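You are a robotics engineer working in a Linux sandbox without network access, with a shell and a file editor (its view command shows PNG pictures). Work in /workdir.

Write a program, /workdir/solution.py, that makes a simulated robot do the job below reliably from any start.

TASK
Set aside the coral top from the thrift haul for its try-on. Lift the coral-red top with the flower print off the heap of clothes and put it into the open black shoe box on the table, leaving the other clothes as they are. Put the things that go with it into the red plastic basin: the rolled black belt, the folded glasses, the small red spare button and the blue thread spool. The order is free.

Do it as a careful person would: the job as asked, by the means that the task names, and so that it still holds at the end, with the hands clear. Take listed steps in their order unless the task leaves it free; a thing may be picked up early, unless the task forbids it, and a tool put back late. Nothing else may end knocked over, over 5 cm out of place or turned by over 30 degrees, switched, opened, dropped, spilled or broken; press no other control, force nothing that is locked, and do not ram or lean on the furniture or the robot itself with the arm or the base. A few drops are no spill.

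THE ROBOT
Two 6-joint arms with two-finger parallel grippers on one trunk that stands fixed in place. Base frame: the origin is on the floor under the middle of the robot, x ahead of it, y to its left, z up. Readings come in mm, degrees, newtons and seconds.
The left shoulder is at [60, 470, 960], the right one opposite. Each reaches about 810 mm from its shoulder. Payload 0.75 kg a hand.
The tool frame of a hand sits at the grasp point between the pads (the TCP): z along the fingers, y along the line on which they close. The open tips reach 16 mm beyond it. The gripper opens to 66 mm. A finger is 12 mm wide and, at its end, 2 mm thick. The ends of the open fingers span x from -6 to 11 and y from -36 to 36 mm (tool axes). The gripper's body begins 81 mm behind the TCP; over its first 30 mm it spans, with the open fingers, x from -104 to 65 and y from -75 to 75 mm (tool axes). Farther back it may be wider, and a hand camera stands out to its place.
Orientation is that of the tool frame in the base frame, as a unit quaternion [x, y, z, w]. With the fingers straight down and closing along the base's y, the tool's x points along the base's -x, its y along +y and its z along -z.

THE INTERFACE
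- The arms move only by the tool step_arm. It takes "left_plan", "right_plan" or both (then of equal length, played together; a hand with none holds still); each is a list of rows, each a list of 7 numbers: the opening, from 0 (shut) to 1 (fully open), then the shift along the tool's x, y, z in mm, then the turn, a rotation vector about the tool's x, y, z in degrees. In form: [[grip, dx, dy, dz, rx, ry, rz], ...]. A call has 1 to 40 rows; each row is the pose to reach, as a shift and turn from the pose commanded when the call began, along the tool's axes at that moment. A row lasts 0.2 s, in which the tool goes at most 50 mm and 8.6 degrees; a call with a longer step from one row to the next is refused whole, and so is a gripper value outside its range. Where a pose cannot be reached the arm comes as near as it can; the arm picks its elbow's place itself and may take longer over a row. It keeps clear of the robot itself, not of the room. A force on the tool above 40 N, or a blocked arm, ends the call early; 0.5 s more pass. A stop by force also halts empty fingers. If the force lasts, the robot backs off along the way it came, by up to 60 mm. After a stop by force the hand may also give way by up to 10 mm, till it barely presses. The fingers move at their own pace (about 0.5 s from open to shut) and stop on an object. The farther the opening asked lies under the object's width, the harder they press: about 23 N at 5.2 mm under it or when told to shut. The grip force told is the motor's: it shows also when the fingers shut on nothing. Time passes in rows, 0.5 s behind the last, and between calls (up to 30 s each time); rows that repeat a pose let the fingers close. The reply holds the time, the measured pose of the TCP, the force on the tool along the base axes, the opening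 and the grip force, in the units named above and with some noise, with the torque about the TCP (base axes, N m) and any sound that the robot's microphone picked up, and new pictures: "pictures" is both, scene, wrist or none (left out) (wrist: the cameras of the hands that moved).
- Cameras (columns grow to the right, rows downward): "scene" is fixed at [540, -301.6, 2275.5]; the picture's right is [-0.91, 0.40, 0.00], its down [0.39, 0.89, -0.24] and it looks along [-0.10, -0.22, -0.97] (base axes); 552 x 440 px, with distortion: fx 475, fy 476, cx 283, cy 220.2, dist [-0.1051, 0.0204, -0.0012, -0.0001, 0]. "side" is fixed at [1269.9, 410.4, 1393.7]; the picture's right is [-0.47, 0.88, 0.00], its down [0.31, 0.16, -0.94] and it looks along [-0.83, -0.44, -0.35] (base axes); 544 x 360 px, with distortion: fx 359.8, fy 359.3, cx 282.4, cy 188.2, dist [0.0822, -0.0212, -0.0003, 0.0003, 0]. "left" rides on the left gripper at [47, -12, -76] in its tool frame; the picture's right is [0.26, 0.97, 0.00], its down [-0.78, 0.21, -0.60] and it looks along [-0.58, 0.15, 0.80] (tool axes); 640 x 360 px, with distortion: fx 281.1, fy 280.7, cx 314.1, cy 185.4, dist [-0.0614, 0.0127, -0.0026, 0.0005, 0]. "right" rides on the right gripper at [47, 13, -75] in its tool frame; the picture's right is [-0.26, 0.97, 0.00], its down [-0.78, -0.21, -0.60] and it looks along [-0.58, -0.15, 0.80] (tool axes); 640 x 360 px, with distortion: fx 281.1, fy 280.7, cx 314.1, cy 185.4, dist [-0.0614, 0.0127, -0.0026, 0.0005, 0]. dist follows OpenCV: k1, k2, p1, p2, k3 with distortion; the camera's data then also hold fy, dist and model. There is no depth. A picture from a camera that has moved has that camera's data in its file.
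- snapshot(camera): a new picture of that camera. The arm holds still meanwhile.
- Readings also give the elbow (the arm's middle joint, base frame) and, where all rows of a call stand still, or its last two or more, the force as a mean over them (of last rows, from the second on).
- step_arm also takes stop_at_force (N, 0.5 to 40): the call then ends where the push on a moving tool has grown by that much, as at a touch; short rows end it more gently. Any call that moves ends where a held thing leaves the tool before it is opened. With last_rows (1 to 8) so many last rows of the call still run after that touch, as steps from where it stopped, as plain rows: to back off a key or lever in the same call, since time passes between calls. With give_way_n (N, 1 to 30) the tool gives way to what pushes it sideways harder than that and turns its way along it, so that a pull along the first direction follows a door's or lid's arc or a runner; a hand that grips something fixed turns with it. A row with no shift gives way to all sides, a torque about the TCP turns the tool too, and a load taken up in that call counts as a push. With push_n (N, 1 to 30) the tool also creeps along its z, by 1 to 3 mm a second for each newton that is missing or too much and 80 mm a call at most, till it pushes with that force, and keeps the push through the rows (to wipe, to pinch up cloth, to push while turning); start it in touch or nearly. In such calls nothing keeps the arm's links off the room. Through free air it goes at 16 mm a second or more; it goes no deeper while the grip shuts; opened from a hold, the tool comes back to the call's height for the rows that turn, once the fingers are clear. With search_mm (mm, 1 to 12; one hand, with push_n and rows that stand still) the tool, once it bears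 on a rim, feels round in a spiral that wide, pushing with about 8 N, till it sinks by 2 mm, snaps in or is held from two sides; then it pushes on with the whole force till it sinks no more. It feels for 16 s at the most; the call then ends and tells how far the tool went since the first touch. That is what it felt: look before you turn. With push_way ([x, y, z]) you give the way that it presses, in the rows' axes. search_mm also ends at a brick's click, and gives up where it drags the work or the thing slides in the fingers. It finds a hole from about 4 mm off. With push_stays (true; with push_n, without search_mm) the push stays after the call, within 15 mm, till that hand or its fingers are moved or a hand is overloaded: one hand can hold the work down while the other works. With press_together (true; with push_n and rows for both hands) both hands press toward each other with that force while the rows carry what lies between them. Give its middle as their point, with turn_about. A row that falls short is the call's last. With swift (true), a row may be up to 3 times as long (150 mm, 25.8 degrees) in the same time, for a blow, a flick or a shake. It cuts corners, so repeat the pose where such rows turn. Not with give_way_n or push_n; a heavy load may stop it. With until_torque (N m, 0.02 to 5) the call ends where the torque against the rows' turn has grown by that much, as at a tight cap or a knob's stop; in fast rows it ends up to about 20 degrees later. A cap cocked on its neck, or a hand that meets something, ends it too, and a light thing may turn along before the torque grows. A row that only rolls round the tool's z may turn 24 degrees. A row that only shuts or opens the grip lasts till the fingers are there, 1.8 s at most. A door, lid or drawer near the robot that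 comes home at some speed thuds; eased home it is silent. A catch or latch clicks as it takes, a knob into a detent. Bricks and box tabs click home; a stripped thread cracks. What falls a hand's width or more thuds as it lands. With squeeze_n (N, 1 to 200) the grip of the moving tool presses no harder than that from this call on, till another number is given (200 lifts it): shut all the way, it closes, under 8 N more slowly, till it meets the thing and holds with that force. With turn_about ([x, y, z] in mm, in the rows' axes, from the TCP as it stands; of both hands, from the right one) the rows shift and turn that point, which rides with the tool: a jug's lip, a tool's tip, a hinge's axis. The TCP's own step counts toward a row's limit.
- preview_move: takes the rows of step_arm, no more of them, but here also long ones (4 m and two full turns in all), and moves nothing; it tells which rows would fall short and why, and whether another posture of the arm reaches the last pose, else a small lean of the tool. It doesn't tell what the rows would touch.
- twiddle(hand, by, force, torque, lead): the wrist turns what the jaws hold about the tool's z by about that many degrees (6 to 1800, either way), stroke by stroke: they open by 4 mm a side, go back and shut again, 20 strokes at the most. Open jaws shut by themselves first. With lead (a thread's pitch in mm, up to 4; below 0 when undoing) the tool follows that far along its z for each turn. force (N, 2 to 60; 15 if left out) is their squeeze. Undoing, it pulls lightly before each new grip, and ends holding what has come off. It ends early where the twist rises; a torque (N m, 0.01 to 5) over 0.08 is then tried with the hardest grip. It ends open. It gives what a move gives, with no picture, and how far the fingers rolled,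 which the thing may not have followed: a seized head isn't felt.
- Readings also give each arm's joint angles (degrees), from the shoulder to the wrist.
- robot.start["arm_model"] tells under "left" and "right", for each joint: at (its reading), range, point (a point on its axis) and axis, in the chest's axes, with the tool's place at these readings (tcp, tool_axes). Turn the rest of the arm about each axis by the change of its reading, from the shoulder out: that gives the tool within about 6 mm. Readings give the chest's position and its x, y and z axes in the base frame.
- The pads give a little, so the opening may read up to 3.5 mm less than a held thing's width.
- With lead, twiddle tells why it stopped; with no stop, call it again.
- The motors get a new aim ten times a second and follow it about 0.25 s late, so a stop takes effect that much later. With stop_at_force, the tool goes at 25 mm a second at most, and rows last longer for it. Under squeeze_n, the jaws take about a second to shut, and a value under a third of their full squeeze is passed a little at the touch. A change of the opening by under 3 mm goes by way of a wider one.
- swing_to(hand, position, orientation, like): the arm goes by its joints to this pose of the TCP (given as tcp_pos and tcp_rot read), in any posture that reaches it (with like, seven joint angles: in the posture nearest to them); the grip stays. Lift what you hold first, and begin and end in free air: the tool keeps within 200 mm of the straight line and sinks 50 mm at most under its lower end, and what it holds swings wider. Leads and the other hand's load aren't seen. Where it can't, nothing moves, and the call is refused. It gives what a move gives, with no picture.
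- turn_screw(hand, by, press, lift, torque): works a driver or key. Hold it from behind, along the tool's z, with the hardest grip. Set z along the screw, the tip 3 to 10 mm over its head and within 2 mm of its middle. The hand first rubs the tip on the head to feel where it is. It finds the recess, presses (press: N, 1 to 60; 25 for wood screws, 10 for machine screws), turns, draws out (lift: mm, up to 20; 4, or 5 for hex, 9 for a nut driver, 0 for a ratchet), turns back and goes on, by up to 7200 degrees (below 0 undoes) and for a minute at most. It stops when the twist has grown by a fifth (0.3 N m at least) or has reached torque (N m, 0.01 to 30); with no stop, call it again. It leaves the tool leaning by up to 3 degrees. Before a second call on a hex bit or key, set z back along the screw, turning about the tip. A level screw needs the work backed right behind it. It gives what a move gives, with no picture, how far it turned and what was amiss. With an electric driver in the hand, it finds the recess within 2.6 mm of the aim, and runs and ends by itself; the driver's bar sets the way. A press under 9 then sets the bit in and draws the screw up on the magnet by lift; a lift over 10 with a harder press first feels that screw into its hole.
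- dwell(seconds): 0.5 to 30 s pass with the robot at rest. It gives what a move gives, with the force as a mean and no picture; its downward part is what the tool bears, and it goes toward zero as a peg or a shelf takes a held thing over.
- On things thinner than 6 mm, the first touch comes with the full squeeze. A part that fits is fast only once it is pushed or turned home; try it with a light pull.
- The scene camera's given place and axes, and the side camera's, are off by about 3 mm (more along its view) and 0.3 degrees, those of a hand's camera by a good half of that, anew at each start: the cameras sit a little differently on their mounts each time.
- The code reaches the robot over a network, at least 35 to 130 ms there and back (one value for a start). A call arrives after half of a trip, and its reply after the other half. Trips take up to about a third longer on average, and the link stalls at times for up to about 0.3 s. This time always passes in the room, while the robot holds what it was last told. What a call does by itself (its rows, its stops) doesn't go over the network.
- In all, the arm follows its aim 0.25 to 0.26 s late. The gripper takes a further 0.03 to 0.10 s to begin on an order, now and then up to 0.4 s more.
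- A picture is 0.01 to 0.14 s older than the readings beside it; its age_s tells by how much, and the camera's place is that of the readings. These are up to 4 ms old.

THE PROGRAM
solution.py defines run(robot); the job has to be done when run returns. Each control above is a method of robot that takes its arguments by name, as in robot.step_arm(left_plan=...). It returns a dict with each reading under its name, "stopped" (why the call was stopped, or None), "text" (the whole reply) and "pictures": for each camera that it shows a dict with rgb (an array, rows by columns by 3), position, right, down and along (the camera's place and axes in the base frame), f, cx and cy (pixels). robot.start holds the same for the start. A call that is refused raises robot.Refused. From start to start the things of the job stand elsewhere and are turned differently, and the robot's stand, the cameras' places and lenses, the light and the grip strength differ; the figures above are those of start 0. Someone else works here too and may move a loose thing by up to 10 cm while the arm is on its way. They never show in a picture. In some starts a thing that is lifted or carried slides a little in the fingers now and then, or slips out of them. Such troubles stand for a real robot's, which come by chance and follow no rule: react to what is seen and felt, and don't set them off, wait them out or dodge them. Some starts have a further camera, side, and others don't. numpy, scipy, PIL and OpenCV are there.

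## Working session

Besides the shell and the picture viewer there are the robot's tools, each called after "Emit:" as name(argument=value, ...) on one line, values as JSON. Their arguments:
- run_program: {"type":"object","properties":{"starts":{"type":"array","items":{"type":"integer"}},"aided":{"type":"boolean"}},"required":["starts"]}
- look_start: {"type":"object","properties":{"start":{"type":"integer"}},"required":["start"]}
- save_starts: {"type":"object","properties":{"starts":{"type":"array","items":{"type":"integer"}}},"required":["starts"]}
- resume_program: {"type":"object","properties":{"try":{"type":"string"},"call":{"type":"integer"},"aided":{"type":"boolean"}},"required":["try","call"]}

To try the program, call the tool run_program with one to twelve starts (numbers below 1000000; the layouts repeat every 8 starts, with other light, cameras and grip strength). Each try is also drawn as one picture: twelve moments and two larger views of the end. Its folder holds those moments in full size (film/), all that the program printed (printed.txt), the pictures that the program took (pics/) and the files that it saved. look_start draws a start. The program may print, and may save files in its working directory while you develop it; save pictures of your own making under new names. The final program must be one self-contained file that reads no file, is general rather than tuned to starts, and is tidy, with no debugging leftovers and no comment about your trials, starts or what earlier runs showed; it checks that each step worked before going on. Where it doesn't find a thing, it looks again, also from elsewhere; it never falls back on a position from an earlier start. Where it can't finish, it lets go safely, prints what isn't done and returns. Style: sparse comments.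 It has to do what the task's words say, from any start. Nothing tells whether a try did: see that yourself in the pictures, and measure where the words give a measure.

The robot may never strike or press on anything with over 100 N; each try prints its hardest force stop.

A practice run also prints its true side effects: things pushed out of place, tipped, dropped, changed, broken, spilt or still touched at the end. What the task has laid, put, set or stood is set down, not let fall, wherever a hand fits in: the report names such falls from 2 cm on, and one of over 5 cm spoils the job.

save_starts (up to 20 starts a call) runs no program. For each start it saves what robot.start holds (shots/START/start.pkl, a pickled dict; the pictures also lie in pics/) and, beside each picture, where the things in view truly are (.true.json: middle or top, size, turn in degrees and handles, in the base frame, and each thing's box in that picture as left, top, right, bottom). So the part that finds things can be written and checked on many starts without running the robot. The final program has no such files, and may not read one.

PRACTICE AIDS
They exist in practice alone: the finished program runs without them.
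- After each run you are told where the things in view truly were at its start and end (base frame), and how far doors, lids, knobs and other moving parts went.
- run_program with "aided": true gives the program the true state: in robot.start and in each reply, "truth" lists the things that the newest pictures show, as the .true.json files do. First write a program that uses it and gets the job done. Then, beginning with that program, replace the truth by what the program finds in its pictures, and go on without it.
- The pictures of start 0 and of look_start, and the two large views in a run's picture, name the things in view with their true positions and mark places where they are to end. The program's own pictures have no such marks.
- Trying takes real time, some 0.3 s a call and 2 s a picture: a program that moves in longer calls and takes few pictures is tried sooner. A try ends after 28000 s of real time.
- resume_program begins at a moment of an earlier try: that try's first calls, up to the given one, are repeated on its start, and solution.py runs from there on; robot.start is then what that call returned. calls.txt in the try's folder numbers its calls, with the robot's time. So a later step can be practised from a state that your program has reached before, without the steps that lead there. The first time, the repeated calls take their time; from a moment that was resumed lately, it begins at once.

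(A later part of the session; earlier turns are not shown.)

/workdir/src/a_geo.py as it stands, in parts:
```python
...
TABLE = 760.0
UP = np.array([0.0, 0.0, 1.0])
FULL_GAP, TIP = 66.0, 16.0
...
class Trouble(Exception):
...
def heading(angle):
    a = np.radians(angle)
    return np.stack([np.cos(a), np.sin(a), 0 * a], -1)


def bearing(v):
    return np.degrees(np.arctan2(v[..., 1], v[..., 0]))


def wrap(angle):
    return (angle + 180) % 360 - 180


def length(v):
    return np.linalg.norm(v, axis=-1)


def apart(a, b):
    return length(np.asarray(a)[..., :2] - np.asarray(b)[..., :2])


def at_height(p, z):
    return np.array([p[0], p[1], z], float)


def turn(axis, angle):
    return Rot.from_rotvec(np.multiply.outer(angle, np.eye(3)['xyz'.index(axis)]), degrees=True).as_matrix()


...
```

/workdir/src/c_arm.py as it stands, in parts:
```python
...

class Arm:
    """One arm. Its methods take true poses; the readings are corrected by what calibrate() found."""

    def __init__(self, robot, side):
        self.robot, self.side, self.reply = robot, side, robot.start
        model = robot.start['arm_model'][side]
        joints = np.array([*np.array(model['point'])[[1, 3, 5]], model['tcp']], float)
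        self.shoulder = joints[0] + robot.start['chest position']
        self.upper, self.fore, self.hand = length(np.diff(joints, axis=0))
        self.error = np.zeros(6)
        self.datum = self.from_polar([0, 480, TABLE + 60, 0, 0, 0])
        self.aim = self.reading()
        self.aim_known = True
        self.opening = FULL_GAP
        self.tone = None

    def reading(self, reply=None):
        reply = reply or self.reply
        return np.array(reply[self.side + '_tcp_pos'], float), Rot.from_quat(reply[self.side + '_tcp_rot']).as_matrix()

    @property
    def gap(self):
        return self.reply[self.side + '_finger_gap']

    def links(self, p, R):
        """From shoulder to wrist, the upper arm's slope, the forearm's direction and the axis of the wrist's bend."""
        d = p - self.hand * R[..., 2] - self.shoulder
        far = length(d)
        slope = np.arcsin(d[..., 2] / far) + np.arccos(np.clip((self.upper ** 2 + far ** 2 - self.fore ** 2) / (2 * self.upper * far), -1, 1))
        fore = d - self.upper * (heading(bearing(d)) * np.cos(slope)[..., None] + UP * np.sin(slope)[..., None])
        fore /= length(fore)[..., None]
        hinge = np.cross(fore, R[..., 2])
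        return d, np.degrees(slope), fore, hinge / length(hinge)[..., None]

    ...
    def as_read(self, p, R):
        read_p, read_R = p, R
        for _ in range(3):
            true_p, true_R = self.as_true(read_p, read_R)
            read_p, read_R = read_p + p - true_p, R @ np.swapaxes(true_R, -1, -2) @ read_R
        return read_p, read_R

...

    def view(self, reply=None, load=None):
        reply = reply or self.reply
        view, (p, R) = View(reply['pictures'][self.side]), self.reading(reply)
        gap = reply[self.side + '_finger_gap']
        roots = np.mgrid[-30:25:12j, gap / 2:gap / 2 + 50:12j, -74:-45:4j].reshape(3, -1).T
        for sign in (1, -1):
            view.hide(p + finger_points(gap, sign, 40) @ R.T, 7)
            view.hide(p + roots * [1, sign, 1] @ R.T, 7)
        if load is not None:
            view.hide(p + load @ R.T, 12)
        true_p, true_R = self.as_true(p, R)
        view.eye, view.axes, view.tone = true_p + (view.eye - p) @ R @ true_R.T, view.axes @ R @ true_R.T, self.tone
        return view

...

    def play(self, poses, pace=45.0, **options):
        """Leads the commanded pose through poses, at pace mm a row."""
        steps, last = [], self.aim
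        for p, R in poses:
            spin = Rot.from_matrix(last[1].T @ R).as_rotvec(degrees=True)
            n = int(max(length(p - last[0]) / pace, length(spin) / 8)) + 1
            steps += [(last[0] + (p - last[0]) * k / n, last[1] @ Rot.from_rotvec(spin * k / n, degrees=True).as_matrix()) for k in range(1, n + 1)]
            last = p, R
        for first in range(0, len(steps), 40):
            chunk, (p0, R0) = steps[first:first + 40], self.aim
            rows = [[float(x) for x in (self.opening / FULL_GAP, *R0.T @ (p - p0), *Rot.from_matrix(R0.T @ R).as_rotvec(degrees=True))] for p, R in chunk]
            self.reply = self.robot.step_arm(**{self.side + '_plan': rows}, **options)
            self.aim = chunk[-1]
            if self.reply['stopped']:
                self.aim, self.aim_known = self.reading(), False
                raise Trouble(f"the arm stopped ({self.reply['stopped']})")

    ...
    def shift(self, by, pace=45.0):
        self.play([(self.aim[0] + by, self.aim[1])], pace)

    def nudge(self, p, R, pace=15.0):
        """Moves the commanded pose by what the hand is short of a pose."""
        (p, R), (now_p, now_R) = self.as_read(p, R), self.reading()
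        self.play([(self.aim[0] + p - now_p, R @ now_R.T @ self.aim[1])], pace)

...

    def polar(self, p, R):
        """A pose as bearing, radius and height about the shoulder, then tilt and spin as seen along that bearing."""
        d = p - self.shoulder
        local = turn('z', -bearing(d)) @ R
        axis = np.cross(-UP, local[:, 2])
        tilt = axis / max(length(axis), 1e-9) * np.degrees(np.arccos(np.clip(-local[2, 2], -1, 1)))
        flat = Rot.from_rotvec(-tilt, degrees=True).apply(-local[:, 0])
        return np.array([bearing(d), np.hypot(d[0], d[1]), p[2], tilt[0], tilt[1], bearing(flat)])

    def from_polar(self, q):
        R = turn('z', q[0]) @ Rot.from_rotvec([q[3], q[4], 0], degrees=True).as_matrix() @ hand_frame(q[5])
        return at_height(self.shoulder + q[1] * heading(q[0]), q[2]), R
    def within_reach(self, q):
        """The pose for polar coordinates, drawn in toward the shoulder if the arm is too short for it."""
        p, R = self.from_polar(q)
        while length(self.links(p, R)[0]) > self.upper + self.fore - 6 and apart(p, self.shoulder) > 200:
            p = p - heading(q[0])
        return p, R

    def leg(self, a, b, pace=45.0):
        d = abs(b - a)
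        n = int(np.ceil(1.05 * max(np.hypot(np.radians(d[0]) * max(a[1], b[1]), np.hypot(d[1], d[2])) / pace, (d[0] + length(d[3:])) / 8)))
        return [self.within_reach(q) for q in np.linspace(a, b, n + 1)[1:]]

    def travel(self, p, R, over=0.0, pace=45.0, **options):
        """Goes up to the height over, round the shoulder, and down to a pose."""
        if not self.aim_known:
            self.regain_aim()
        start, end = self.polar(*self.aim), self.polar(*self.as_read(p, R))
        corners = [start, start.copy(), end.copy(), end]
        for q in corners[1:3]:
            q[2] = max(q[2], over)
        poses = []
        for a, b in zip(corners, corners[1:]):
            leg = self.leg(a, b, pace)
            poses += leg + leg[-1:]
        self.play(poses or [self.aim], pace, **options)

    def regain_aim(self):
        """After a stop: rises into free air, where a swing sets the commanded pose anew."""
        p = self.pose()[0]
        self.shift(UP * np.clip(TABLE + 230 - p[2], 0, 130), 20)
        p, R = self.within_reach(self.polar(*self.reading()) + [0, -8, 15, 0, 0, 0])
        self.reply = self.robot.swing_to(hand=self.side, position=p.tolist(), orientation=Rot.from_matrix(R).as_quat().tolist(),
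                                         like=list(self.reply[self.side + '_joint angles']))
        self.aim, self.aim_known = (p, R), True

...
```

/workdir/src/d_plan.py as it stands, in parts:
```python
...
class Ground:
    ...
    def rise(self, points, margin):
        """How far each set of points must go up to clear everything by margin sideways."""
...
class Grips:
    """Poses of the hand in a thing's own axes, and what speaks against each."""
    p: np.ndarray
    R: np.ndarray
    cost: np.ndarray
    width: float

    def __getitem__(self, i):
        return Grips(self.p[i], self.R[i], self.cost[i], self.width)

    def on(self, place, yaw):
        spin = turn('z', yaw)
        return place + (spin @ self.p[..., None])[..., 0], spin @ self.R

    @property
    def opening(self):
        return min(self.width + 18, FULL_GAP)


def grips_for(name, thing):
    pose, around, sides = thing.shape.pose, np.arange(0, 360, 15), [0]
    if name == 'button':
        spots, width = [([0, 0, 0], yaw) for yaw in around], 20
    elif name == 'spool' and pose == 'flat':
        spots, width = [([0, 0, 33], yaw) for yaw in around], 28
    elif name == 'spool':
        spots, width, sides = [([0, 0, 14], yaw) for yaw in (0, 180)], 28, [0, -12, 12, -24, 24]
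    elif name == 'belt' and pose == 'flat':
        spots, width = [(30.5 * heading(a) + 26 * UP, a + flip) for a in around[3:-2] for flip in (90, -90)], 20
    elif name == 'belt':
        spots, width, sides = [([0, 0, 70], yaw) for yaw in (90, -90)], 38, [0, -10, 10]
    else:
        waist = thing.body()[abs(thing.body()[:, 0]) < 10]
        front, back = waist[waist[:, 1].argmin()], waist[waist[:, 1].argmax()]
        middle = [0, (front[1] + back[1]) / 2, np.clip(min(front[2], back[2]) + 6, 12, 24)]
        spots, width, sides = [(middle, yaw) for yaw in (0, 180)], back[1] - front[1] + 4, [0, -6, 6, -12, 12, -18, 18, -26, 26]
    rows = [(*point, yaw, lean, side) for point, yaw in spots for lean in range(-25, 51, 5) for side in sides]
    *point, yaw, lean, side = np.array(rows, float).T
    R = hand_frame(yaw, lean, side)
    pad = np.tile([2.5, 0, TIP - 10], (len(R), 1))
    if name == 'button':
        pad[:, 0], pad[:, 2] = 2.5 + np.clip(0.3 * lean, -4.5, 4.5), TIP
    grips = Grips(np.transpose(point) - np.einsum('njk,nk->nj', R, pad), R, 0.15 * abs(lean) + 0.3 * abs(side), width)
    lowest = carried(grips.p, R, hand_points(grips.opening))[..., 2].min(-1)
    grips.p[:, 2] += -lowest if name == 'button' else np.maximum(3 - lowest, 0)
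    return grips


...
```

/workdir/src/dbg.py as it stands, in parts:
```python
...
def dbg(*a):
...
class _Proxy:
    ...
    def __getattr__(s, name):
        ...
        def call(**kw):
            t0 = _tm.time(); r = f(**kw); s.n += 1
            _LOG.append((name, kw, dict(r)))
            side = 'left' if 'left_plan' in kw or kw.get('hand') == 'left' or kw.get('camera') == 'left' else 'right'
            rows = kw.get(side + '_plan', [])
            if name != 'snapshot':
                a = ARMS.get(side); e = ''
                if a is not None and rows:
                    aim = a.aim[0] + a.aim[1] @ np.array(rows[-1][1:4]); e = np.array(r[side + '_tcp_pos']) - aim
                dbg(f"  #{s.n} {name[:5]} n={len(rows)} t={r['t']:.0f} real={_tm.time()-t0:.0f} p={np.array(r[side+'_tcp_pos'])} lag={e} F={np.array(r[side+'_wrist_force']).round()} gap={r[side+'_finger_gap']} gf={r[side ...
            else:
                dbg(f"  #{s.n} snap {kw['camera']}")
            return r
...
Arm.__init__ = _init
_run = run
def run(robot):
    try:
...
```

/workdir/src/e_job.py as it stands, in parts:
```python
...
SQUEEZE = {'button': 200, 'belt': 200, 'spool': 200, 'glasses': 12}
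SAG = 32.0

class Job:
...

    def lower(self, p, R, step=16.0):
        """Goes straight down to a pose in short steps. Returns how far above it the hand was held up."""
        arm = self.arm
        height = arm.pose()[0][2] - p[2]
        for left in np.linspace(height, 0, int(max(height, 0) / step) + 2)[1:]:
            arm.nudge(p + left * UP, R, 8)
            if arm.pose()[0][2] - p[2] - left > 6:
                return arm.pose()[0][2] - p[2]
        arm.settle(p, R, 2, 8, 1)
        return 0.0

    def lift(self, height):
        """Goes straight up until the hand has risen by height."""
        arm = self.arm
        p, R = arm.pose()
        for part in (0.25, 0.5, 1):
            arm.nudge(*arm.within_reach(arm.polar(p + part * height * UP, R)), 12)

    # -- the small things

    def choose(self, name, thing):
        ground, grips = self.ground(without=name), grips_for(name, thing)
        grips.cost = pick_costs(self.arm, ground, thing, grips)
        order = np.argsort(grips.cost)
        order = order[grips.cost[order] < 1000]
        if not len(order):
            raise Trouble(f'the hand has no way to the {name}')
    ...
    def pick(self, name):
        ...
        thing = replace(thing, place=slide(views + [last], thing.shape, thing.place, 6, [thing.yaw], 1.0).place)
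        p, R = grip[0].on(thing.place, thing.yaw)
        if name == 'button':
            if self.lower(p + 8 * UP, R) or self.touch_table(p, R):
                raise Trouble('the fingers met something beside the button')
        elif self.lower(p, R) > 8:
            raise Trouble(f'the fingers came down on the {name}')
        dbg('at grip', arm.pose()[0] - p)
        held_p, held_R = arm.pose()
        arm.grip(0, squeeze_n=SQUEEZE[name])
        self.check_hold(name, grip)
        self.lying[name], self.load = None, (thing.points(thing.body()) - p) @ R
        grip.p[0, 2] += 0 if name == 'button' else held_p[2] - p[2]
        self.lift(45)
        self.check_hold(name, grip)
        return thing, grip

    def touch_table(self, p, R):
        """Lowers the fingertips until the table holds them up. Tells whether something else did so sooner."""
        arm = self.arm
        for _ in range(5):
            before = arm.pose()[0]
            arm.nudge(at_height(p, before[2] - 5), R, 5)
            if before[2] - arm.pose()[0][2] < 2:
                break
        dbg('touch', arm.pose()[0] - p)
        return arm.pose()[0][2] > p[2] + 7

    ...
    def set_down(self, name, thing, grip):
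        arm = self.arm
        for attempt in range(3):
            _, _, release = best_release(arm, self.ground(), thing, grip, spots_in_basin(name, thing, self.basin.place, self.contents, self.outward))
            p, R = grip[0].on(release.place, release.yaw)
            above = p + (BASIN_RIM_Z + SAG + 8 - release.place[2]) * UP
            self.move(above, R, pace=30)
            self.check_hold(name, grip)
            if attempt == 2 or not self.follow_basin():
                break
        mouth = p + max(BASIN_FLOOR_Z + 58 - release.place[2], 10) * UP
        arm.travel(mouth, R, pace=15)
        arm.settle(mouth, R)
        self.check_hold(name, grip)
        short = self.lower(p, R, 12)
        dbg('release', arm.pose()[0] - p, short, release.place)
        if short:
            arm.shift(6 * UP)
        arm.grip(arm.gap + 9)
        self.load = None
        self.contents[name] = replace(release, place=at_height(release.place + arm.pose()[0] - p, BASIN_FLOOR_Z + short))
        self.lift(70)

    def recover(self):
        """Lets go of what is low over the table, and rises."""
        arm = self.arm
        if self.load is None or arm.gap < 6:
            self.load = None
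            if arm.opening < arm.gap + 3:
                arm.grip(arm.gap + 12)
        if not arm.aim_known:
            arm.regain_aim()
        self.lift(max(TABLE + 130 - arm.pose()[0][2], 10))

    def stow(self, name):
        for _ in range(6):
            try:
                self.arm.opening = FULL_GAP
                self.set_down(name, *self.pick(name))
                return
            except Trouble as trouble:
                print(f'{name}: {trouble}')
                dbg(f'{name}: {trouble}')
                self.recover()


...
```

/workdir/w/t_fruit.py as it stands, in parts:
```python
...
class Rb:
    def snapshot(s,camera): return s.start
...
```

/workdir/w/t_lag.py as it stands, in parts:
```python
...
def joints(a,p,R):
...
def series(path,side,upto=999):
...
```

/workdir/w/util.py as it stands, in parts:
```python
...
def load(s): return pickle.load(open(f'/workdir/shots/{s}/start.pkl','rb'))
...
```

View /workdir/w/a.png

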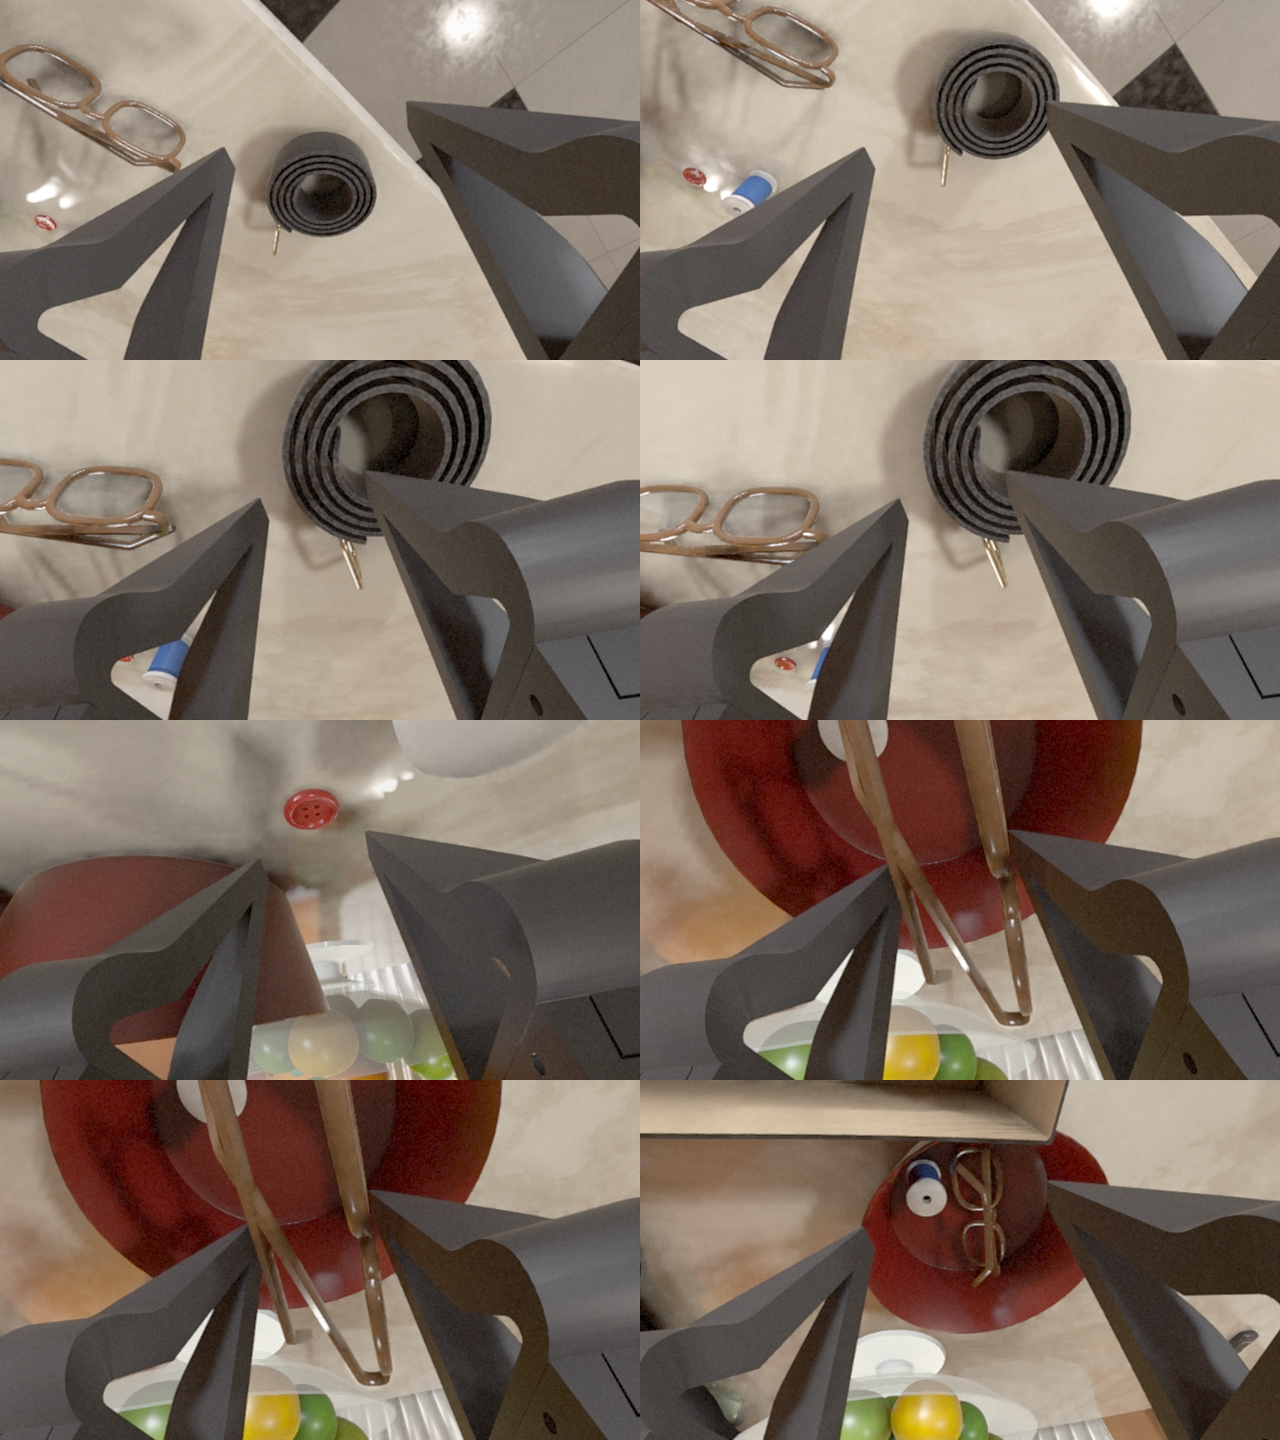

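```bash
cd /workdir && cat > w/t_lag2.py <<'E'
exec(open('/workdir/w/t_lag.py').read().split("if __name__")[0])
D=[]
for n,path in enumerate(sorted(glob.glob('/workdir/runs/010_start*/log.pkl'))+['/workdir/runs/012_start0/log.pkl']):
    for side in('left','right'):
        S=series(path,side,71)
        for o in S:
            Q=o['Q']; lag=o['q']-Q[-1]; r=305.9*np.cos(np.radians(o['q'][1]))+300*np.cos(np.radians(o['q'][1]+o['q'][2]))
            for j in range(6):
                x=Q[::-1,j]-Q[-1,j]; k=np.argmax(abs(x)>3.5)
                if k and (np.sign(x[k])*x[:k]>-0.3).all(): D.append((n,j,-np.sign(x[k]),r,lag[j]))
D=np.array(D)
for j in range(6):
  for s in(1,-1):
    o=f'q{j+1} dir {s:+d}: '
    for lo,hi in((0,360),(360,440),(440,520),(520,700)):
        v=D[(D[:,1]==j)&(D[:,2]==s)&(D[:,3]>lo)&(D[:,3]<=hi),4]
        o+=f'r<{hi}: '+(f'{v.mean():+.2f}±{v.std():.2f} (n{len(v)})  ' if len(v) else '-   ')
    print(o)
for s in (1,-1):
  for j in (1,2): print(j+1,s,[round(D[(D[:,0]==n)&(D[:,1]==j)&(D[:,2]==s),4].mean(),1).item() for n in range(13)])
E
python3 w/t_lag2.py 2>&1 | grep -v Warn
```

```text
q1 dir +1: r<360: -0.02±0.28 (n47)  r<440: -0.14±0.14 (n10)  r<520: -0.14±0.16 (n10)  r<700: -0.25±0.09 (n6)  
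q1 dir -1: r<360: +0.06±0.20 (n16)  r<440: +0.12±0.07 (n5)  r<520: +0.18±0.16 (n39)  r<700: +0.13±0.09 (n10)  
q2 dir +1: r<360: -0.48±0.20 (n24)  r<440: -0.24±0.24 (n15)  r<520: -0.22±0.24 (n58)  r<700: +0.04±0.36 (n12)  
q2 dir -1: r<360: +1.30±0.32 (n13)  r<440: -   r<520: +2.14±0.26 (n2)  r<700: +2.51±0.26 (n6)  
q3 dir +1: r<360: -0.42±0.26 (n32)  r<440: -0.43±0.38 (n15)  r<520: -0.48±0.39 (n30)  r<700: -0.73±0.36 (n8)  
q3 dir -1: r<360: -   r<440: -   r<520: +0.32±0.36 (n26)  r<700: +0.12±0.72 (n10)  
q4 dir +1: r<360: -   r<440: -   r<520: -   r<700: +0.28±0.13 (n2)  
q4 dir -1: r<360: -   r<440: -   r<520: +0.97±0.00 (n1)  r<700: +0.91±0.21 (n2)  
q5 dir +1: r<360: -0.13±0.30 (n12)  r<440: -   r<520: +0.33±0.04 (n2)  r<700: +0.09±0.29 (n8)  
q5 dir -1: r<360: +0.34±0.19 (n27)  r<440: +0.44±0.36 (n15)  r<520: +0.41±0.32 (n46)  r<700: +0.56±0.16 (n7)  
q6 dir +1: r<360: +0.02±0.37 (n7)  r<440: -   r<520: -0.13±0.23 (n13)  r<700: -0.58±0.25 (n4)  
q6 dir -1: r<360: +0.25±0.36 (n5)  r<440: +0.17±0.00 (n1)  r<520: +0.35±0.25 (n20)  r<700: -0.16±0.21 (n4)  
2 1 [-0.3, -0.3, -0.4, -0.4, -0.4, -0.2, -0.2, -0.1, -0.2, -0.3, -0.5, -0.3, 0.0]
3 1 [-0.4, -0.4, -0.6, -0.4, -0.2, -0.6, -0.4, -0.7, -0.4, -0.7, -0.2, -0.3, -0.7]
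2 -1 [1.4, 1.0, 1.4, 1.4, 1.5, 1.5, 1.0, 0.9, 1.2, 1.8, 0.8, 1.9, 2.3]
3 -1 [0.6, 0.7, 0.0, 0.6, 0.1, 0.3, 0.4, 0.1, 0.6, -0.0, 0.5, 0.2, 0.1]
```

```bash
cd /workdir && cp -r src src_v1 && python3 - <<'E'
s=open('src/c_arm.py').read()
a=s.index('    def links(self, p, R):'); b=s.index('    def view(self, reply=None')
s=s[:a]+'''    def joints(self, p, R):
        """The six joint angles for poses; shoulder, elbow and wrist bend downward."""
        d = p - self.hand * R[..., 2] - self.shoulder
        far = length(d)
        elbow = np.arccos(np.clip((far ** 2 - self.upper ** 2 - self.fore ** 2) / (2 * self.upper * self.fore), -1, 1))
        dip = -np.arcsin(d[..., 2] / far) - np.arctan2(self.fore * np.sin(elbow), self.upper + self.fore * np.cos(elbow))
        W = turn('y', -np.degrees(dip + elbow)) @ turn('z', -bearing(d)) @ R @ turn('y', -90.0)
        wrist = np.arctan2(W[..., 1, 0], -W[..., 2, 0]), np.arccos(np.clip(W[..., 0, 0], -1, 1)), np.arctan2(W[..., 0, 1], W[..., 0, 2])
        return np.degrees(np.stack([np.arctan2(d[..., 1], d[..., 0]), dip, elbow, *wrist], -1))

    def frame(self, q):
        upper = turn('z', q[..., 0]) @ turn('y', q[..., 1])
        fore = upper @ turn('y', q[..., 2])
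        R = fore @ turn('x', q[..., 3]) @ turn('y', q[..., 4]) @ turn('x', q[..., 5]) @ turn('y', 90.0)
        return self.shoulder + self.upper * upper[..., 0] + self.fore * fore[..., 0] + self.hand * R[..., 2], R

    def base_shift(self, error):
        return self.frame(self.datum)[0] - self.frame(self.datum + np.r_[0, error[:5]])[0] + error[5] * UP

    def as_true(self, p, R, error=None):
        error = self.error if error is None else error
        p, R = self.frame(self.joints(p, R) + np.r_[0, error[:5]])
        return p + self.base_shift(error), R

    def joints_for(self, p, R):
        """What the joints read when the hand truly is at a pose."""
        return self.joints(p - self.base_shift(self.error), R) - np.r_[0, self.error[:5]]

    def pose(self):
        return self.as_true(*self.reading())

    def slack(self, p, R):
        """How many degrees poses lie inside the arm's limits."""
        q = self.joints_for(p, R)[..., 1:]
        return np.minimum(q - [-105, 20, -80, 16, -160], [-11, 143, 80, 120, 160] - q).min(-1)

'''+s[b:]
s=s.replace("self.datum = self.from_polar([0, 480, TABLE + 60, 0, 0, 0])","self.datum = self.joints(*self.from_polar([0, 480, TABLE + 60, 0, 0, 0]))")
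a=s.index('    def play(self, poses'); b=s.index('    def polar(self, p, R):')
s=s[:a]+'''    def play(self, aims, **options):
        """Leads the commanded pose through aims."""
        steps = divided([self.aim, *aims], 49, 8.5)
        for first in range(0, len(steps), 40):
            chunk, (p0, R0) = steps[first:first + 40], self.aim
            rows = [[float(x) for x in (self.opening / FULL_GAP, *R0.T @ (p - p0), *Rot.from_matrix(R0.T @ R).as_rotvec(degrees=True))] for p, R in chunk]
            self.reply = self.robot.step_arm(**{self.side + '_plan': rows}, **options)
            self.aim = chunk[-1]
            self.aim_known &= 'out of reach' not in self.reply['text']
            if self.reply['stopped']:
                self.aim, self.aim_known = self.reading(), False
                raise Trouble(f"the arm stopped ({self.reply['stopped']})")

    def lead(self, poses, pace=15.0, **options):
        """Takes the hand through poses. The command runs ahead of each joint by what friction will hold it back."""
        last = self.joints(*self.reading())
        lag, aims = wrap(last - self.joints(*self.aim)), []
        for pose in divided([self.pose(), *poses], pace, 7.5):
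            q = self.joints_for(*pose)
            step, reach = wrap(q - last), apart(pose[0] - self.hand * pose[1][:, 2], self.shoulder)
            usual = np.where(step > 0, [-0.1, reach / 480 - 1.2, -0.5, 0, 0, -0.2], [0.1, reach / 200 - 0.35, 0.3, 0.4, 0.45, 0.2])
            lag = lag + (usual - lag) * np.minimum(abs(step) / 10, 1)
            loose = np.maximum((lag - usual) * np.sign(step) - 0.3, 0) * np.clip(step / 0.3, -1, 1)
            lag = lag - loose
            aims += [self.frame(last - lag)] * int(abs(loose).max() > 0.8) + [self.frame(q - lag)]
            last = q
        self.play(aims, **options)

    def grip(self, opening, **options):
        self.opening = float(np.clip(opening, 1.3, FULL_GAP))
        self.play([self.aim], **options)

    def settle(self, p, R, within=1.5, tries=4):
        """Corrects the hand's place sideways; its height is left alone unless it is far off."""
        for _ in range(tries):
            now = self.pose()[0]
            if apart(now, p) < within and abs(now[2] - p[2]) < 8:
                break
            self.lead([(at_height(p, now[2] - 0.5) if -8 < now[2] - p[2] < 0.5 else p, R)])

'''+s[b:]
s=s.replace("while length(self.links(p, R)[0]) > self.upper + self.fore - 6 and","while self.joints_for(p, R)[2] < 16 and")
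s=s.replace("max(np.hypot(np.radians(d[0]) * max(a[1], b[1]), np.hypot(d[1], d[2])) / pace, (d[0] + length(d[3:])) / 8)","max(np.hypot(np.radians(d[0]) * max(a[1], b[1]), np.hypot(d[1], d[2])) / pace, (d[0] + length(d[3:])) / 7.5)")
s=s.replace("start, end = self.polar(*self.aim), self.polar(*self.as_read(p, R))","start, end = self.polar(*self.pose()), self.polar(p, R)")
s=s.replace("self.play(poses or [self.aim], pace, **options)","self.lead(poses or [(p, R)], pace, **options)")
s=s.replace('''        p = self.pose()[0]
        self.shift(UP * np.clip(TABLE + 230 - p[2], 0, 130), 20)
''','''        self.rise(np.clip(TABLE + 200 - self.pose()[0][2], 5, 130))
''')
s=s.replace('''    def regain_aim(self):''','''    def rise(self, height, pace=15.0, **options):
        start = self.polar(*self.pose())
        self.lead(self.leg(start, start + [0, 0, height, 0, 0, 0], pace), pace, **options)

    def regain_aim(self):''')
s=s.replace("pace=45.0","pace=42.0")
s=s.replace('''class Arm:''','''def divided(poses, distance, angle):
    """The steps from the first pose through the others, none longer than distance or angle."""
    steps = []
    for (p0, R0), (p1, R1) in zip(poses, poses[1:]):
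        spin = Rot.from_matrix(R0.T @ R1).as_rotvec(degrees=True)
        n = int(max(length(p1 - p0) / distance, length(spin) / angle)) + 1
        steps += [(p0 + (p1 - p0) * k / n, R0 @ Rot.from_rotvec(spin * k / n, degrees=True).as_matrix()) for k in range(1, n + 1)]
    return steps


class Arm:''')
open('src/c_arm.py','w').write(s)

s=open('src/e_job.py').read()
a=s.index('    def lower(self'); b=s.index('    # -- the small things')
s=s[:a]+'''    def lower(self, p, R, step=14.0):
        """Goes straight down to a pose in short steps. Returns how far above it the hand was held up."""
        arm, balks = self.arm, 0
        while (height := arm.pose()[0][2] - p[2]) > 2 and balks < 2:
            down = min(height / np.ceil(height / step), 6 if balks else step)
            arm.lead([(p + (height - down) * UP, R)], 7)
            balks = balks + 1 if p[2] + height - arm.pose()[0][2] < 0.4 * down else 0
        return height if height > 2 else 0.0

'''+s[b:]
s=s.replace("self.lift(45)","arm.rise(45)").replace("self.lift(70)","arm.rise(75)").replace("self.lift(max(","arm.rise(max(")
s=s.replace("arm.nudge(at_height(p, before[2] - 5), R, 5)","arm.lead([(at_height(p, before[2] - 5), R)], 5)")
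s=s.replace("arm.shift(6 * UP)","arm.rise(1)").replace("pace=45.0","pace=42.0").replace("SAG = 32.0","SAG = 16.0")
open('src/e_job.py','w').write(s)

s=open('src/dbg.py').read()
s=s.replace('''dbg(f"  #{s.n} {name[:5]} n={len(rows)} t={r['t']:.0f} real={_tm.time()-t0:.0f} p={np.array(r[side+'_tcp_pos'])} lag={e} F={np.array(r[side+'_wrist_force']).round()} gap={r[side+'_finger_gap']} gf={r[side+'_grasp_force']}", ('STOP ' + str(r['stopped'])) if r['stopped'] else '', ('TEXT ' + r['text'][-300:]) if any(w in r['text'] for w in ('thud', 'short', 'click', 'sound')) else '')''',
'''f3 = lambda v, d=0: ','.join(f'{x:.{d}f}' for x in v)
                miss = a.as_true(*a.reading(r))[0] - WANT.pop(side) if side in WANT else []
                dbg(f"  #{s.n} n{len(rows)} t{r['t']:.0f} p={f3(a.as_true(*a.reading(r))[0])} miss={f3(miss,1)} lag={f3(e)} F={f3(r[side+'_wrist_force'])} g={r[side+'_finger_gap']}/{r[side+'_grasp_force']:.0f}", ('SLOW %.0f' % (_tm.time()-t0)) if _tm.time()-t0 > 15 else '', ('STOP ' + str(r['stopped'])) if r['stopped'] else '', *[l[:200] for l in r['text'].split('\\n') if any(w in l for w in ('thud', 'short', 'click', 'sound'))])''')
s=s.replace('''_run = run
''','''WANT = {}
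_lead = Arm.lead
def _lead2(self, poses, *a, **k):
    WANT[self.side] = poses[-1][0]; _lead(self, poses, *a, **k)
Arm.lead = _lead2
KEYS = dict(belt='rolled belt', spool='thread spool', glasses='folded glasses', button='button', basin='red plastic basin', box='shoe box', top='coral print fleece top')
def peek(job, tag, *names):
    if 'truth' not in job.robot.start: return
    r = job.robot.snapshot(camera=job.arm.side)
    dbg('   PEEK', tag, *[f"{n}:{[int(x) for x in t['centre']]} y{t.get('yaw')} t{t.get('tilt')} z{t.get('foot_top_z')}" for n in names for t in r['truth'] if t['name'] == KEYS[n]])
_run = run
''')
open('src/dbg.py','w').write(s)
E
cat > w/t_kin.py <<'E'
import sys,pickle; sys.path.insert(0,'/workdir/w')
def mod(d):
    g={}; exec(''.join(open(f'/workdir/{d}/'+f).read() for f in('a_geo.py','b_see.py','c_arm.py')),g); return g
import numpy as np
L=pickle.load(open('/workdir/runs/012_start0/log.pkl','rb'))
class Rb: start=L[0][2]
A,B=mod('src_v1')['Arm'](Rb,'right'),mod('src')['Arm'](Rb,'right')
A.error=B.error=np.array([0.5,-0.7,3,-4,2,1.5])
for i in (3,16,66,150):
    p,R=A.reading(L[i][2]); a=A.as_true(p,R); b=B.as_true(p,R)
    print(abs(a[0]-b[0]).max(),abs(a[1]-b[1]).max(),abs(B.frame(B.joints_for(*b))[0]-p).max(),B.joints(p,R).round(1),L[i][2]['right_joint angles'])
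E
python3 w/t_kin.py; grep -n "as_read\|links\|nudge\|\.shift(" src/*.py
```

```text
2.8421709430404007e-13 6.661338147750939e-16 2.2737367544323206e-13 [-28.7 -84.4  90.3   0.6  83.8   0. ] [-28.6, -5.7, 0.0, 101.5, 0.5, 83.8, 0.1]
3.410605131648481e-13 5.551115123125783e-16 2.2737367544323206e-13 [ -7.5 -19.9  38.4 -35.1  61.3  82.3] [-7.5, 58.9, 0.0, 49.6, -35.0, 61.4, 82.2]
2.2737367544323206e-13 4.440892098500626e-16 2.2737367544323206e-13 [  8.2 -33.7  50.9   0.9  71.8  25.9] [8.3, 45.1, 0.0, 62.1, 0.9, 71.9, 25.9]
3.410605131648481e-13 3.3306690738754696e-16 2.2737367544323206e-13 [-10.3 -23.   36.7  -0.7  60.3   5.3] [-10.3, 55.8, 0.0, 47.9, -0.7, 60.3, 5.3]
```

```bash
cd /workdir && python3 - <<'E'
s=open('src/d_plan.py').read()
s=s.replace('''    width: float

    def __getitem__(self, i):
        return Grips(self.p[i], self.R[i], self.cost[i], self.width)
''','''    width: float
    opening: float

    def __getitem__(self, i):
        return replace(self, p=self.p[i], R=self.R[i], cost=self.cost[i])
''')
s=s.replace('''
    @property
    def opening(self):
        return min(self.width + 18, FULL_GAP)
''','')
s=s.replace("0.15 * abs(lean) + 0.3 * abs(side), width)","0.15 * abs(lean) + 0.3 * abs(side), width,\n                  min(width + {'button': 12, 'belt': 32}.get(name, 20), FULL_GAP))")
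s=s.replace("(30.5 * heading(a) + 26 * UP","(30 * heading(a) + 26 * UP")
open('src/d_plan.py','w').write(s)
s=open('src/e_job.py').read()
s=s.replace("        held_p, held_R = arm.pose()\n        arm.grip(0, squeeze_n=SQUEEZE[name])\n","        peek(self, 'before grip', name)\n        held_p, held_R = arm.pose()\n        arm.grip(0, squeeze_n=SQUEEZE[name])\n        peek(self, 'gripped', name)\n")
s=s.replace("        arm.rise(45)\n","        arm.rise(45)\n        peek(self, 'lifted', name)\n")
s=s.replace("        if short:\n","        peek(self, 'down', name, 'basin')\n        if short:\n")
s=s.replace("        arm.grip(arm.gap + 9)\n","        arm.grip(arm.gap + 9)\n        peek(self, 'opened', name)\n")
s=s.replace("        arm.rise(75)\n","        arm.rise(75)\n        peek(self, 'left', name, 'basin')\n")
s=s.replace("for _ in range(6):\n            try","for _ in range(3):\n            try")
open('src/e_job.py','w').write(s)
E
./build.sh a_geo.py b_see.py c_arm.py d_plan.py e_job.py dbg.py
```

```text
built
```

Emit:
run_program(starts=[3], aided=true)

```text
start 3: the program ran to its end; ended at 238 s after 175 calls; force stops 3, the hardest at 40 N; side effects: none; picture: runs/013_start3/film.png
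truly, at the start (base frame, mm): rolled belt middle [418.0, 770.0, 779.0], turned 33.0 degrees; red plastic basin middle [672.0, 644.0, 798.0], turned -45.0 degrees; folded glasses middle [378.0, 612.0, 781.0], turned -66.0 degrees; button middle [540.0, 591.0, 762.0], turned 20.0 degrees; thread spool middle [610.0, 820.0, 781.0], turned 63.0 degrees; coral print fleece top middle [1008.0, 114.0, 850.0], its own corners (two of the hem, then the upper outer ends) [[982.0, 280.0, 842.0], [1001.0, 283.0, 830.0], [1030.0, 230.0, 851.0], [1015.0, 226.0, 853.0]], the middle of its top edge [1125.0, 119.0, 816.0], 33% lying open; shoe box middle [643.0, 405.0, 820.0], turned -46.0 degrees
truly, at the end (base frame, mm): rolled belt middle [401.0, 752.0, 779.0], turned 39.0 degrees; red plastic basin middle [666.0, 643.0, 798.0], turned -41.0 degrees; folded glasses middle [370.0, 609.0, 781.0], turned -66.0 degrees; button middle [538.0, 580.0, 762.0], turned 21.0 degrees; thread spool middle [619.0, 638.0, 785.0], turned 34.0 degrees; coral print fleece top middle [1008.0, 114.0, 850.0], its own corners (two of the hem, then the upper outer ends) [[982.0, 280.0, 842.0], [1001.0, 283.0, 830.0], [1030.0, 230.0, 851.0], [1015.0, 226.0, 853.0]], the middle of its top edge [1125.0, 119.0, 816.0], 33% lying open; shoe box middle [641.0, 404.0, 820.0], turned -45.0 degrees; plastic yellow quince middle [829.0, 739.0, 871.0], turned -30.0 degrees; plastic green guava middle [883.0, 693.0, 870.0], turned -51.0 degrees; plastic lime middle [843.0, 809.0, 869.0], turned -52.0 degrees; plastic orange middle [889.0, 770.0, 928.0], turned -54.0 degrees; plastic green apple middle [902.0, 764.0, 858.0], turned -46.0 degrees; glass fruit dish middle [905.0, 764.0, 825.0], turned -45.0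 degrees; plastic mango middle [853.0, 889.0, 903.0], turned -23.0 degrees; plastic red apple middle [953.0, 708.0, 873.0], turned -39.0 degrees; plastic peach middle [924.0, 836.0, 871.0], turned -55.0 degrees
button: the arm stopped (stopped in row 1 (left hand): the force on the tool passed its limit at 40 N (the readings are from after the stop); the commanded pose is now the measured one)
button: the arm stopped (stopped in row 1 (left hand): the force on the tool passed its limit at 40 N (the readings are from after the stop); the commanded pose is now the measured one)
button: the arm stopped (stopped in row 1 (left hand): the force on the tool passed its limit at 40 N (the readings are from after the stop); the commanded pose is now the measured one)
belt: the belt is not in the fingers
belt: the belt is not in the fingers
belt: the belt is not in the fingers
glasses: the glasses is not in the fingers
glasses: the glasses is not in the fingers
glasses: the glasses is not in the fingers
```

```bash
cd /workdir && cat > w/o.sh <<'E'
#!/bin/bash
# usage: o.sh rundir from to
sed -n "/$2/,/$3/p" /workdir/runs/$1/out.txt | grep -v "snap " | cut -c1-${4:-170} | sed 's/  */ /g; s/np.float[0-9]*//g; s/STOP stopped in row/STOP row/'
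E
chmod +x w/o.sh; grep "^cal" runs/013_start3/out.txt; grep -v "snap " runs/013_start3/out.txt | sed -n '/inspect button/,$p' | cut -c1-150 | sed 's/  */ /g' | head -16;  grep -v "snap " runs/013_start3/out.txt | sed -n '/inspect belt/,$p' | cut -c1-150 | sed 's/  */ /g' | head -19; grep -v "snap " runs/013_start3/out.txt | sed -n '/inspect spool/,$p' | cut -c1-150 | sed 's/  */ /g' | head -52; grep "PEEK\|not in" runs/013_start3/out.txt | cut -c1-100 | grep -v spool
```

```text
cal 1892 [ 0.3 -0.2  1.7  2.   3.8 -1.3]
inspect button [538.1 590. 760. ] 0 flat 0.7008199 2.0
choose button pick 6.486254092056627 [ 14. 493.8 777.9 -13.9 -14.4 -44. ] total 15.395038382685943 release [-9.3 34.8 13.5] [ 19.1 633.9 791.5 7.1 
 #16 n15 t43 p=541,589,804 miss=1.8,-0.5,1.8 lag=3,0,5 F=3,3,6 g=32.0/0 
 #17 n1 t43 p=540,588,801 miss=0.6,-1.3,-0.6 lag=3,-2,0 F=6,2,4 g=32.0/0 
check [-2.7 1.9 0. ] 0.6423499 1.0
 #19 n2 t44 p=537,590,794 miss=-1.6,-0.5,0.7 lag=2,-1,5 F=4,1,5 g=32.0/0 
 #20 n2 t45 p=536,590,784 miss=-2.5,-0.4,-2.4 lag=-2,-3,1 F=-13,-4,5 g=32.0/0 
 #21 n3 t46 p=539,590,779 miss=0.5,-0.2,0.5 lag=-3,-1,1 F=-13,-4,5 g=32.0/0 
 #22 n2 t47 p=541,590,776 miss=2.4,-0.2,2.4 lag=1,-1,4 F=-6,-0,9 g=32.0/0 
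 #23 n2 t48 p=541,590,776 miss=2.8,0.5,4.6 lag=4,-0,8 F=1,3,16 g=32.8/2 
touch [ 2.8 0.5 -2. ]
at grip [ 2.8 0.5 -2. ]
 PEEK before grip button:[540, 591, 762] y20.0 t0 z[760.0, 764.0]
 #25 n1 t49 p=540,587,777 miss= lag=3,-4,9 F=-8,-4,3 g=20.2/33 STOP stopped in row 1 (left hand): the force on the tool passed its limit at 40 N (th
button: the arm stopped (stopped in row 1 (left hand): the force on the tool passed its limit at 40 N (the readings are from after the stop); the comm
 #26 n1 t50 p=540,588,777 miss= lag=0,1,0 F=1,0,1 g=32.4/0 
inspect belt [400.7 756.8 760. ] 0 flat 0.7051645 1.7529426
buckle [(np.int64(36), np.float32(0.44828194), np.float32(2.0)), (np.int64(36), np.float32(0.16178432), np.float32(2.0))]
choose belt pick 2.5044388621863938 [ 36.7 430.1 792.4 -7.7 -12.9 -30.7] total 3.9317119926340345 release [-6.7 25.1 5. ] [ 16.7 606.5 797.4 -13. 
 #64 n10 t103 p=403,724,833 miss=-1.8,-3.2,-2.8 lag=-2,-1,-1 F=2,1,6 g=51.8/0 
 #65 n1 t104 p=402,725,830 miss=-2.2,-2.4,-3.2 lag=-4,-4,-4 F=-5,-4,4 g=51.8/0 
 #66 n1 t105 p=403,727,827 miss=-1.3,-0.2,-2.1 lag=-5,-4,-5 F=-10,-8,3 g=51.8/0 
 #67 n2 t106 p=404,727,828 miss=-1.0,0.2,-7.8 lag=-6,-3,-20 F=0,1,-9 g=51.8/0 
check [-1.1 0.2 0. ] 0.77690315 0.7308566
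 #69 n3 t107 p=403,726,814 miss=-1.2,-1.2,-2.6 lag=-1,1,-1 F=2,3,6 g=51.8/0 
 #70 n2 t108 p=404,726,803 miss=-0.1,-1.0,-0.4 lag=-0,1,2 F=1,2,11 g=51.8/0 
 #71 n2 t109 p=405,727,792 miss=0.9,-0.2,-0.5 lag=1,1,2 F=3,4,11 g=51.8/0 
at grip [ 0.9 -0.2 -0.5]
 PEEK before grip belt:[417, 770, 779] y33.0 t1 z[759.0, 798.0]
 #73 n1 t110 p=405,727,791 miss= lag=0,1,0 F=3,4,10 g=33.8/33 
 PEEK gripped belt:[416, 763, 779] y35.0 t1 z[759.0, 799.0]
belt: the belt is not in the fingers
 #75 n1 t111 p=404,726,789 miss= lag=-0,-0,-2 F=3,3,5 g=45.7/0 
 #76 n9 t114 p=402,723,882 miss=-2.1,-2.5,-7.7 lag=-4,-4,-20 F=-1,-2,-9 g=45.7/0 
 #77 n9 t116 p=322,715,904 miss=-0.1,-2.4,-1.2 lag=1,-2,-11 F=10,10,-4 g=65.9/0 
inspect spool [605.2 819.2 760. ] 0 flat 0.43555462 2.0
choose spool pick 4.15126431974762 [ 32.6 647.9 799.5 -0.9 -20. -2.6] total 11.019094112001014 release [-48. 0. 10.7] [ 17.1 585.6 810.2 -5.9
 #109 n8 t155 p=608,818,835 miss=2.4,-1.2,-6.5 lag=1,-1,-7 F=6,3,5 g=47.9/0 
 #110 n2 t156 p=601,816,819 miss=-4.3,-3.0,-14.7 lag=-5,-5,-34 F=27,17,-3 g=47.9/0 
 #111 n2 t157 p=603,819,834 miss=-2.0,-0.8,-7.3 lag=-6,-5,-42 F=-1,-2,-9 g=47.9/0 
 #112 n2 t158 p=607,822,840 miss=1.9,2.2,6.6 lag=-3,-2,-24 F=19,13,0 g=47.9/0 
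 #113 n1 t159 p=606,820,839 miss=0.5,0.8,-0.4 lag=-2,-1,-24 F=2,1,-2 g=47.9/0 
check [-1.2 0.8 0. ] 0.4535912 0.9924928
 #115 n3 t160 p=602,818,818 miss=-2.3,-2.2,-8.2 lag=-1,-2,-8 F=-9,-7,4 g=47.9/0 
 #116 n2 t161 p=603,819,802 miss=-1.7,-0.7,-6.8 lag=-1,-1,-6 F=5,3,6 g=47.9/0 
 #117 n1 t162 p=603,820,797 miss=-1.7,0.0,-2.9 lag=-2,-1,-7 F=6,4,5 g=47.9/0 
at grip [-1.7 0. -2.9]
 PEEK before grip spool:[610, 820, 781] y63.0 t0 z[760.0, 803.0]
 #119 n1 t163 p=603,820,796 miss= lag=-2,-0,-8 F=6,5,6 g=23.8/34 
 PEEK gripped spool:[610, 820, 781] y63.0 t0 z[760.0, 803.0]
 #121 n5 t165 p=600,819,828 miss=-2.8,-1.6,-12.8 lag=-7,-3,-40 F=-1,-2,-9 g=23.8/33 
 PEEK lifted spool:[607, 819, 813] y63.0 t1 z[791.0, 835.0]
 #123 n14 t168 p=619,641,889 miss=-1.2,-1.0,-7.9 lag=-2,0,-26 F=13,6,-2 g=23.8/33 
basin still [-1.9 0.9 0. ] 0.6611678 0.92502767
 #126 n5 t170 p=619,640,854 miss=-1.1,-1.2,-5.6 lag=-1,-0,-6 F=4,1,5 g=23.8/34 
 #127 n1 t171 p=620,641,852 miss=-0.0,-1.0,-1.3 lag=-1,-1,-7 F=2,2,6 g=23.8/34 
 #128 n2 t172 p=618,641,836 miss=-1.2,-0.7,-5.2 lag=-1,-1,-5 F=4,1,7 g=23.8/33 
 #129 n2 t172 p=618,642,823 miss=-1.3,-0.0,-4.7 lag=-1,-1,-5 F=4,1,5 g=23.8/34 
 #130 n1 t173 p=618,641,812 miss=-1.6,-0.8,-4.7 lag=-2,-1,-4 F=5,2,6 g=23.8/33 
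release [-1.6 -0.8 1.7] 0.0 [619.4 641.6 773.5]
 PEEK down spool:[623, 639, 797] y32.0 t0 z[775.0, 818.0] basin:[672, 644, 798] y-45.0 t0 z[760.0, 836.0]
 #132 n1 t174 p=618,641,811 miss= lag=-2,-1,-5 F=-2,-1,4 g=32.8/0 
 PEEK opened spool:[621, 638, 785] y33.0 t0 z[764.0, 807.0]
 #134 n7 t176 p=615,641,874 miss=-2.8,-0.4,-11.9 lag=-6,-1,-34 F=-2,-1,-9 g=32.8/0 
 PEEK left spool:[619, 638, 785] y34.0 t0 z[764.0, 807.0] basin:[666, 643, 798] y-41.0 t0 z[760.0, 836.0]
 #136 n16 t180 p=285,592,901 miss=-3.6,-0.8,-4.2 lag=-1,0,-0 F=1,1,8 g=65.9/0 
 #137 n5 t182 p=354,578,898 miss=-5.4,-2.2,-6.6 lag=-7,-2,-6 F=-12,-3,-2 g=65.9/0 
inspect glasses [375.5 608.9 760. ] 294.0 flat 0.5961115 1.6716061
choose glasses pick 6.287634188815534 [ 24.5 343.5 782.2 -20. -5.9 90.6] total 7.729702362774269 release [ 8. 24. 5.] [ 17.8 641.6 787.2 -7.4 -19
 #138 n18 t186 p=372,612,831 miss=-0.6,-0.9,-2.2 lag=0,-0,1 F=3,2,6 g=57.6/0 
check [0.2 2.4 0. ] 0.6229737 0.9552953
 #140 n2 t187 p=372,614,817 miss=-0.9,1.0,-1.7 lag=-0,1,0 F=2,2,6 g=57.6/0 
 #141 n2 t188 p=373,613,804 miss=-0.1,0.1,-1.9 lag=0,2,0 F=1,4,6 g=57.6/0 
 #142 n2 t189 p=372,612,790 miss=-0.8,-1.2,-2.8 lag=-0,0,-1 F=3,2,6 g=57.6/0 
 #143 n2 t190 p=372,611,780 miss=-1.0,-1.8,-2.4 lag=-1,-2,-1 F=-0,-1,6 g=57.6/0 
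at grip [-1. -1.8 -2.4]
 PEEK before grip glasses:[377, 612, 781] y-66.0 t0 z[760.0, 801.0]
 #145 n1 t192 p=372,612,779 miss= lag=-1,-1,-2 F=-0,-2,6 g=48.2/9 
 PEEK gripped glasses:[374, 611, 781] y-66.0 t1 z[760.0, 802.0]
glasses: the glasses is not in the fingers
 #147 n1 t193 p=372,612,779 miss= lag=-1,-1,-2 F=-0,-1,6 g=60.5/0 
 #148 n8 t195 p=369,610,883 miss=-2.9,-1.4,-6.7 lag=-5,-3,-15 F=-1,-1,-10 g=60.5/0 
 #149 n18 t199 p=288,593,903 miss=-0.5,0.5,-1.6 lag=0,1,-5 F=10,8,-3 g=65.9/0 
 #150 n5 t201 p=355,579,899 miss=-4.7,-0.9,-6.0 lag=-6,-1,-5 F=-12,-4,-2 g=65.9/0 
inspect glasses [373.5 608.9 760. ] 294.0 flat 0.59999967 1.7010237
choose glasses pick 6.284312388959767 [ 24.6 341.7 782.2 -20. -5.9 90.4] total 7.726380562918503 release [ 8. 24. 5.] [ 17.8 641.6 787.2 -7.4 -19
 #151 n17 t205 p=370,613,830 miss=-0.3,1.1,-3.2 lag=0,2,-0 F=2,2,7 g=57.6/0 
   PEEK before grip button:[540, 591, 762] y20.0 t0 z[760.0, 764.0]
   PEEK before grip button:[539, 587, 762] y20.0 t0 z[760.0, 764.0]
   PEEK before grip button:[538, 584, 762] y21.0 t0 z[760.0, 764.0]
   PEEK before grip belt:[417, 770, 779] y33.0 t1 z[759.0, 798.0]
   PEEK gripped belt:[416, 763, 779] y35.0 t1 z[759.0, 799.0]
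belt: the belt is not in the fingers
   PEEK before grip belt:[410, 763, 779] y35.0 t1 z[759.0, 798.0]
   PEEK gripped belt:[409, 757, 779] y37.0 t1 z[759.0, 799.0]
belt: the belt is not in the fingers
   PEEK before grip belt:[406, 759, 779] y36.0 t1 z[759.0, 798.0]
   PEEK gripped belt:[403, 751, 779] y40.0 t1 z[759.0, 799.0]
belt: the belt is not in the fingers
   PEEK before grip glasses:[377, 612, 781] y-66.0 t0 z[760.0, 801.0]
   PEEK gripped glasses:[374, 611, 781] y-66.0 t1 z[760.0, 802.0]
glasses: the glasses is not in the fingers
   PEEK before grip glasses:[375, 612, 781] y-66.0 t0 z[760.0, 801.0]
   PEEK gripped glasses:[372, 611, 781] y-66.0 t1 z[760.0, 802.0]
glasses: the glasses is not in the fingers
   PEEK before grip glasses:[372, 611, 781] y-66.0 t0 z[760.0, 801.0]
   PEEK gripped glasses:[369, 609, 781] y-66.0 t1 z[760.0, 802.0]
glasses: the glasses is not in the fingers
```

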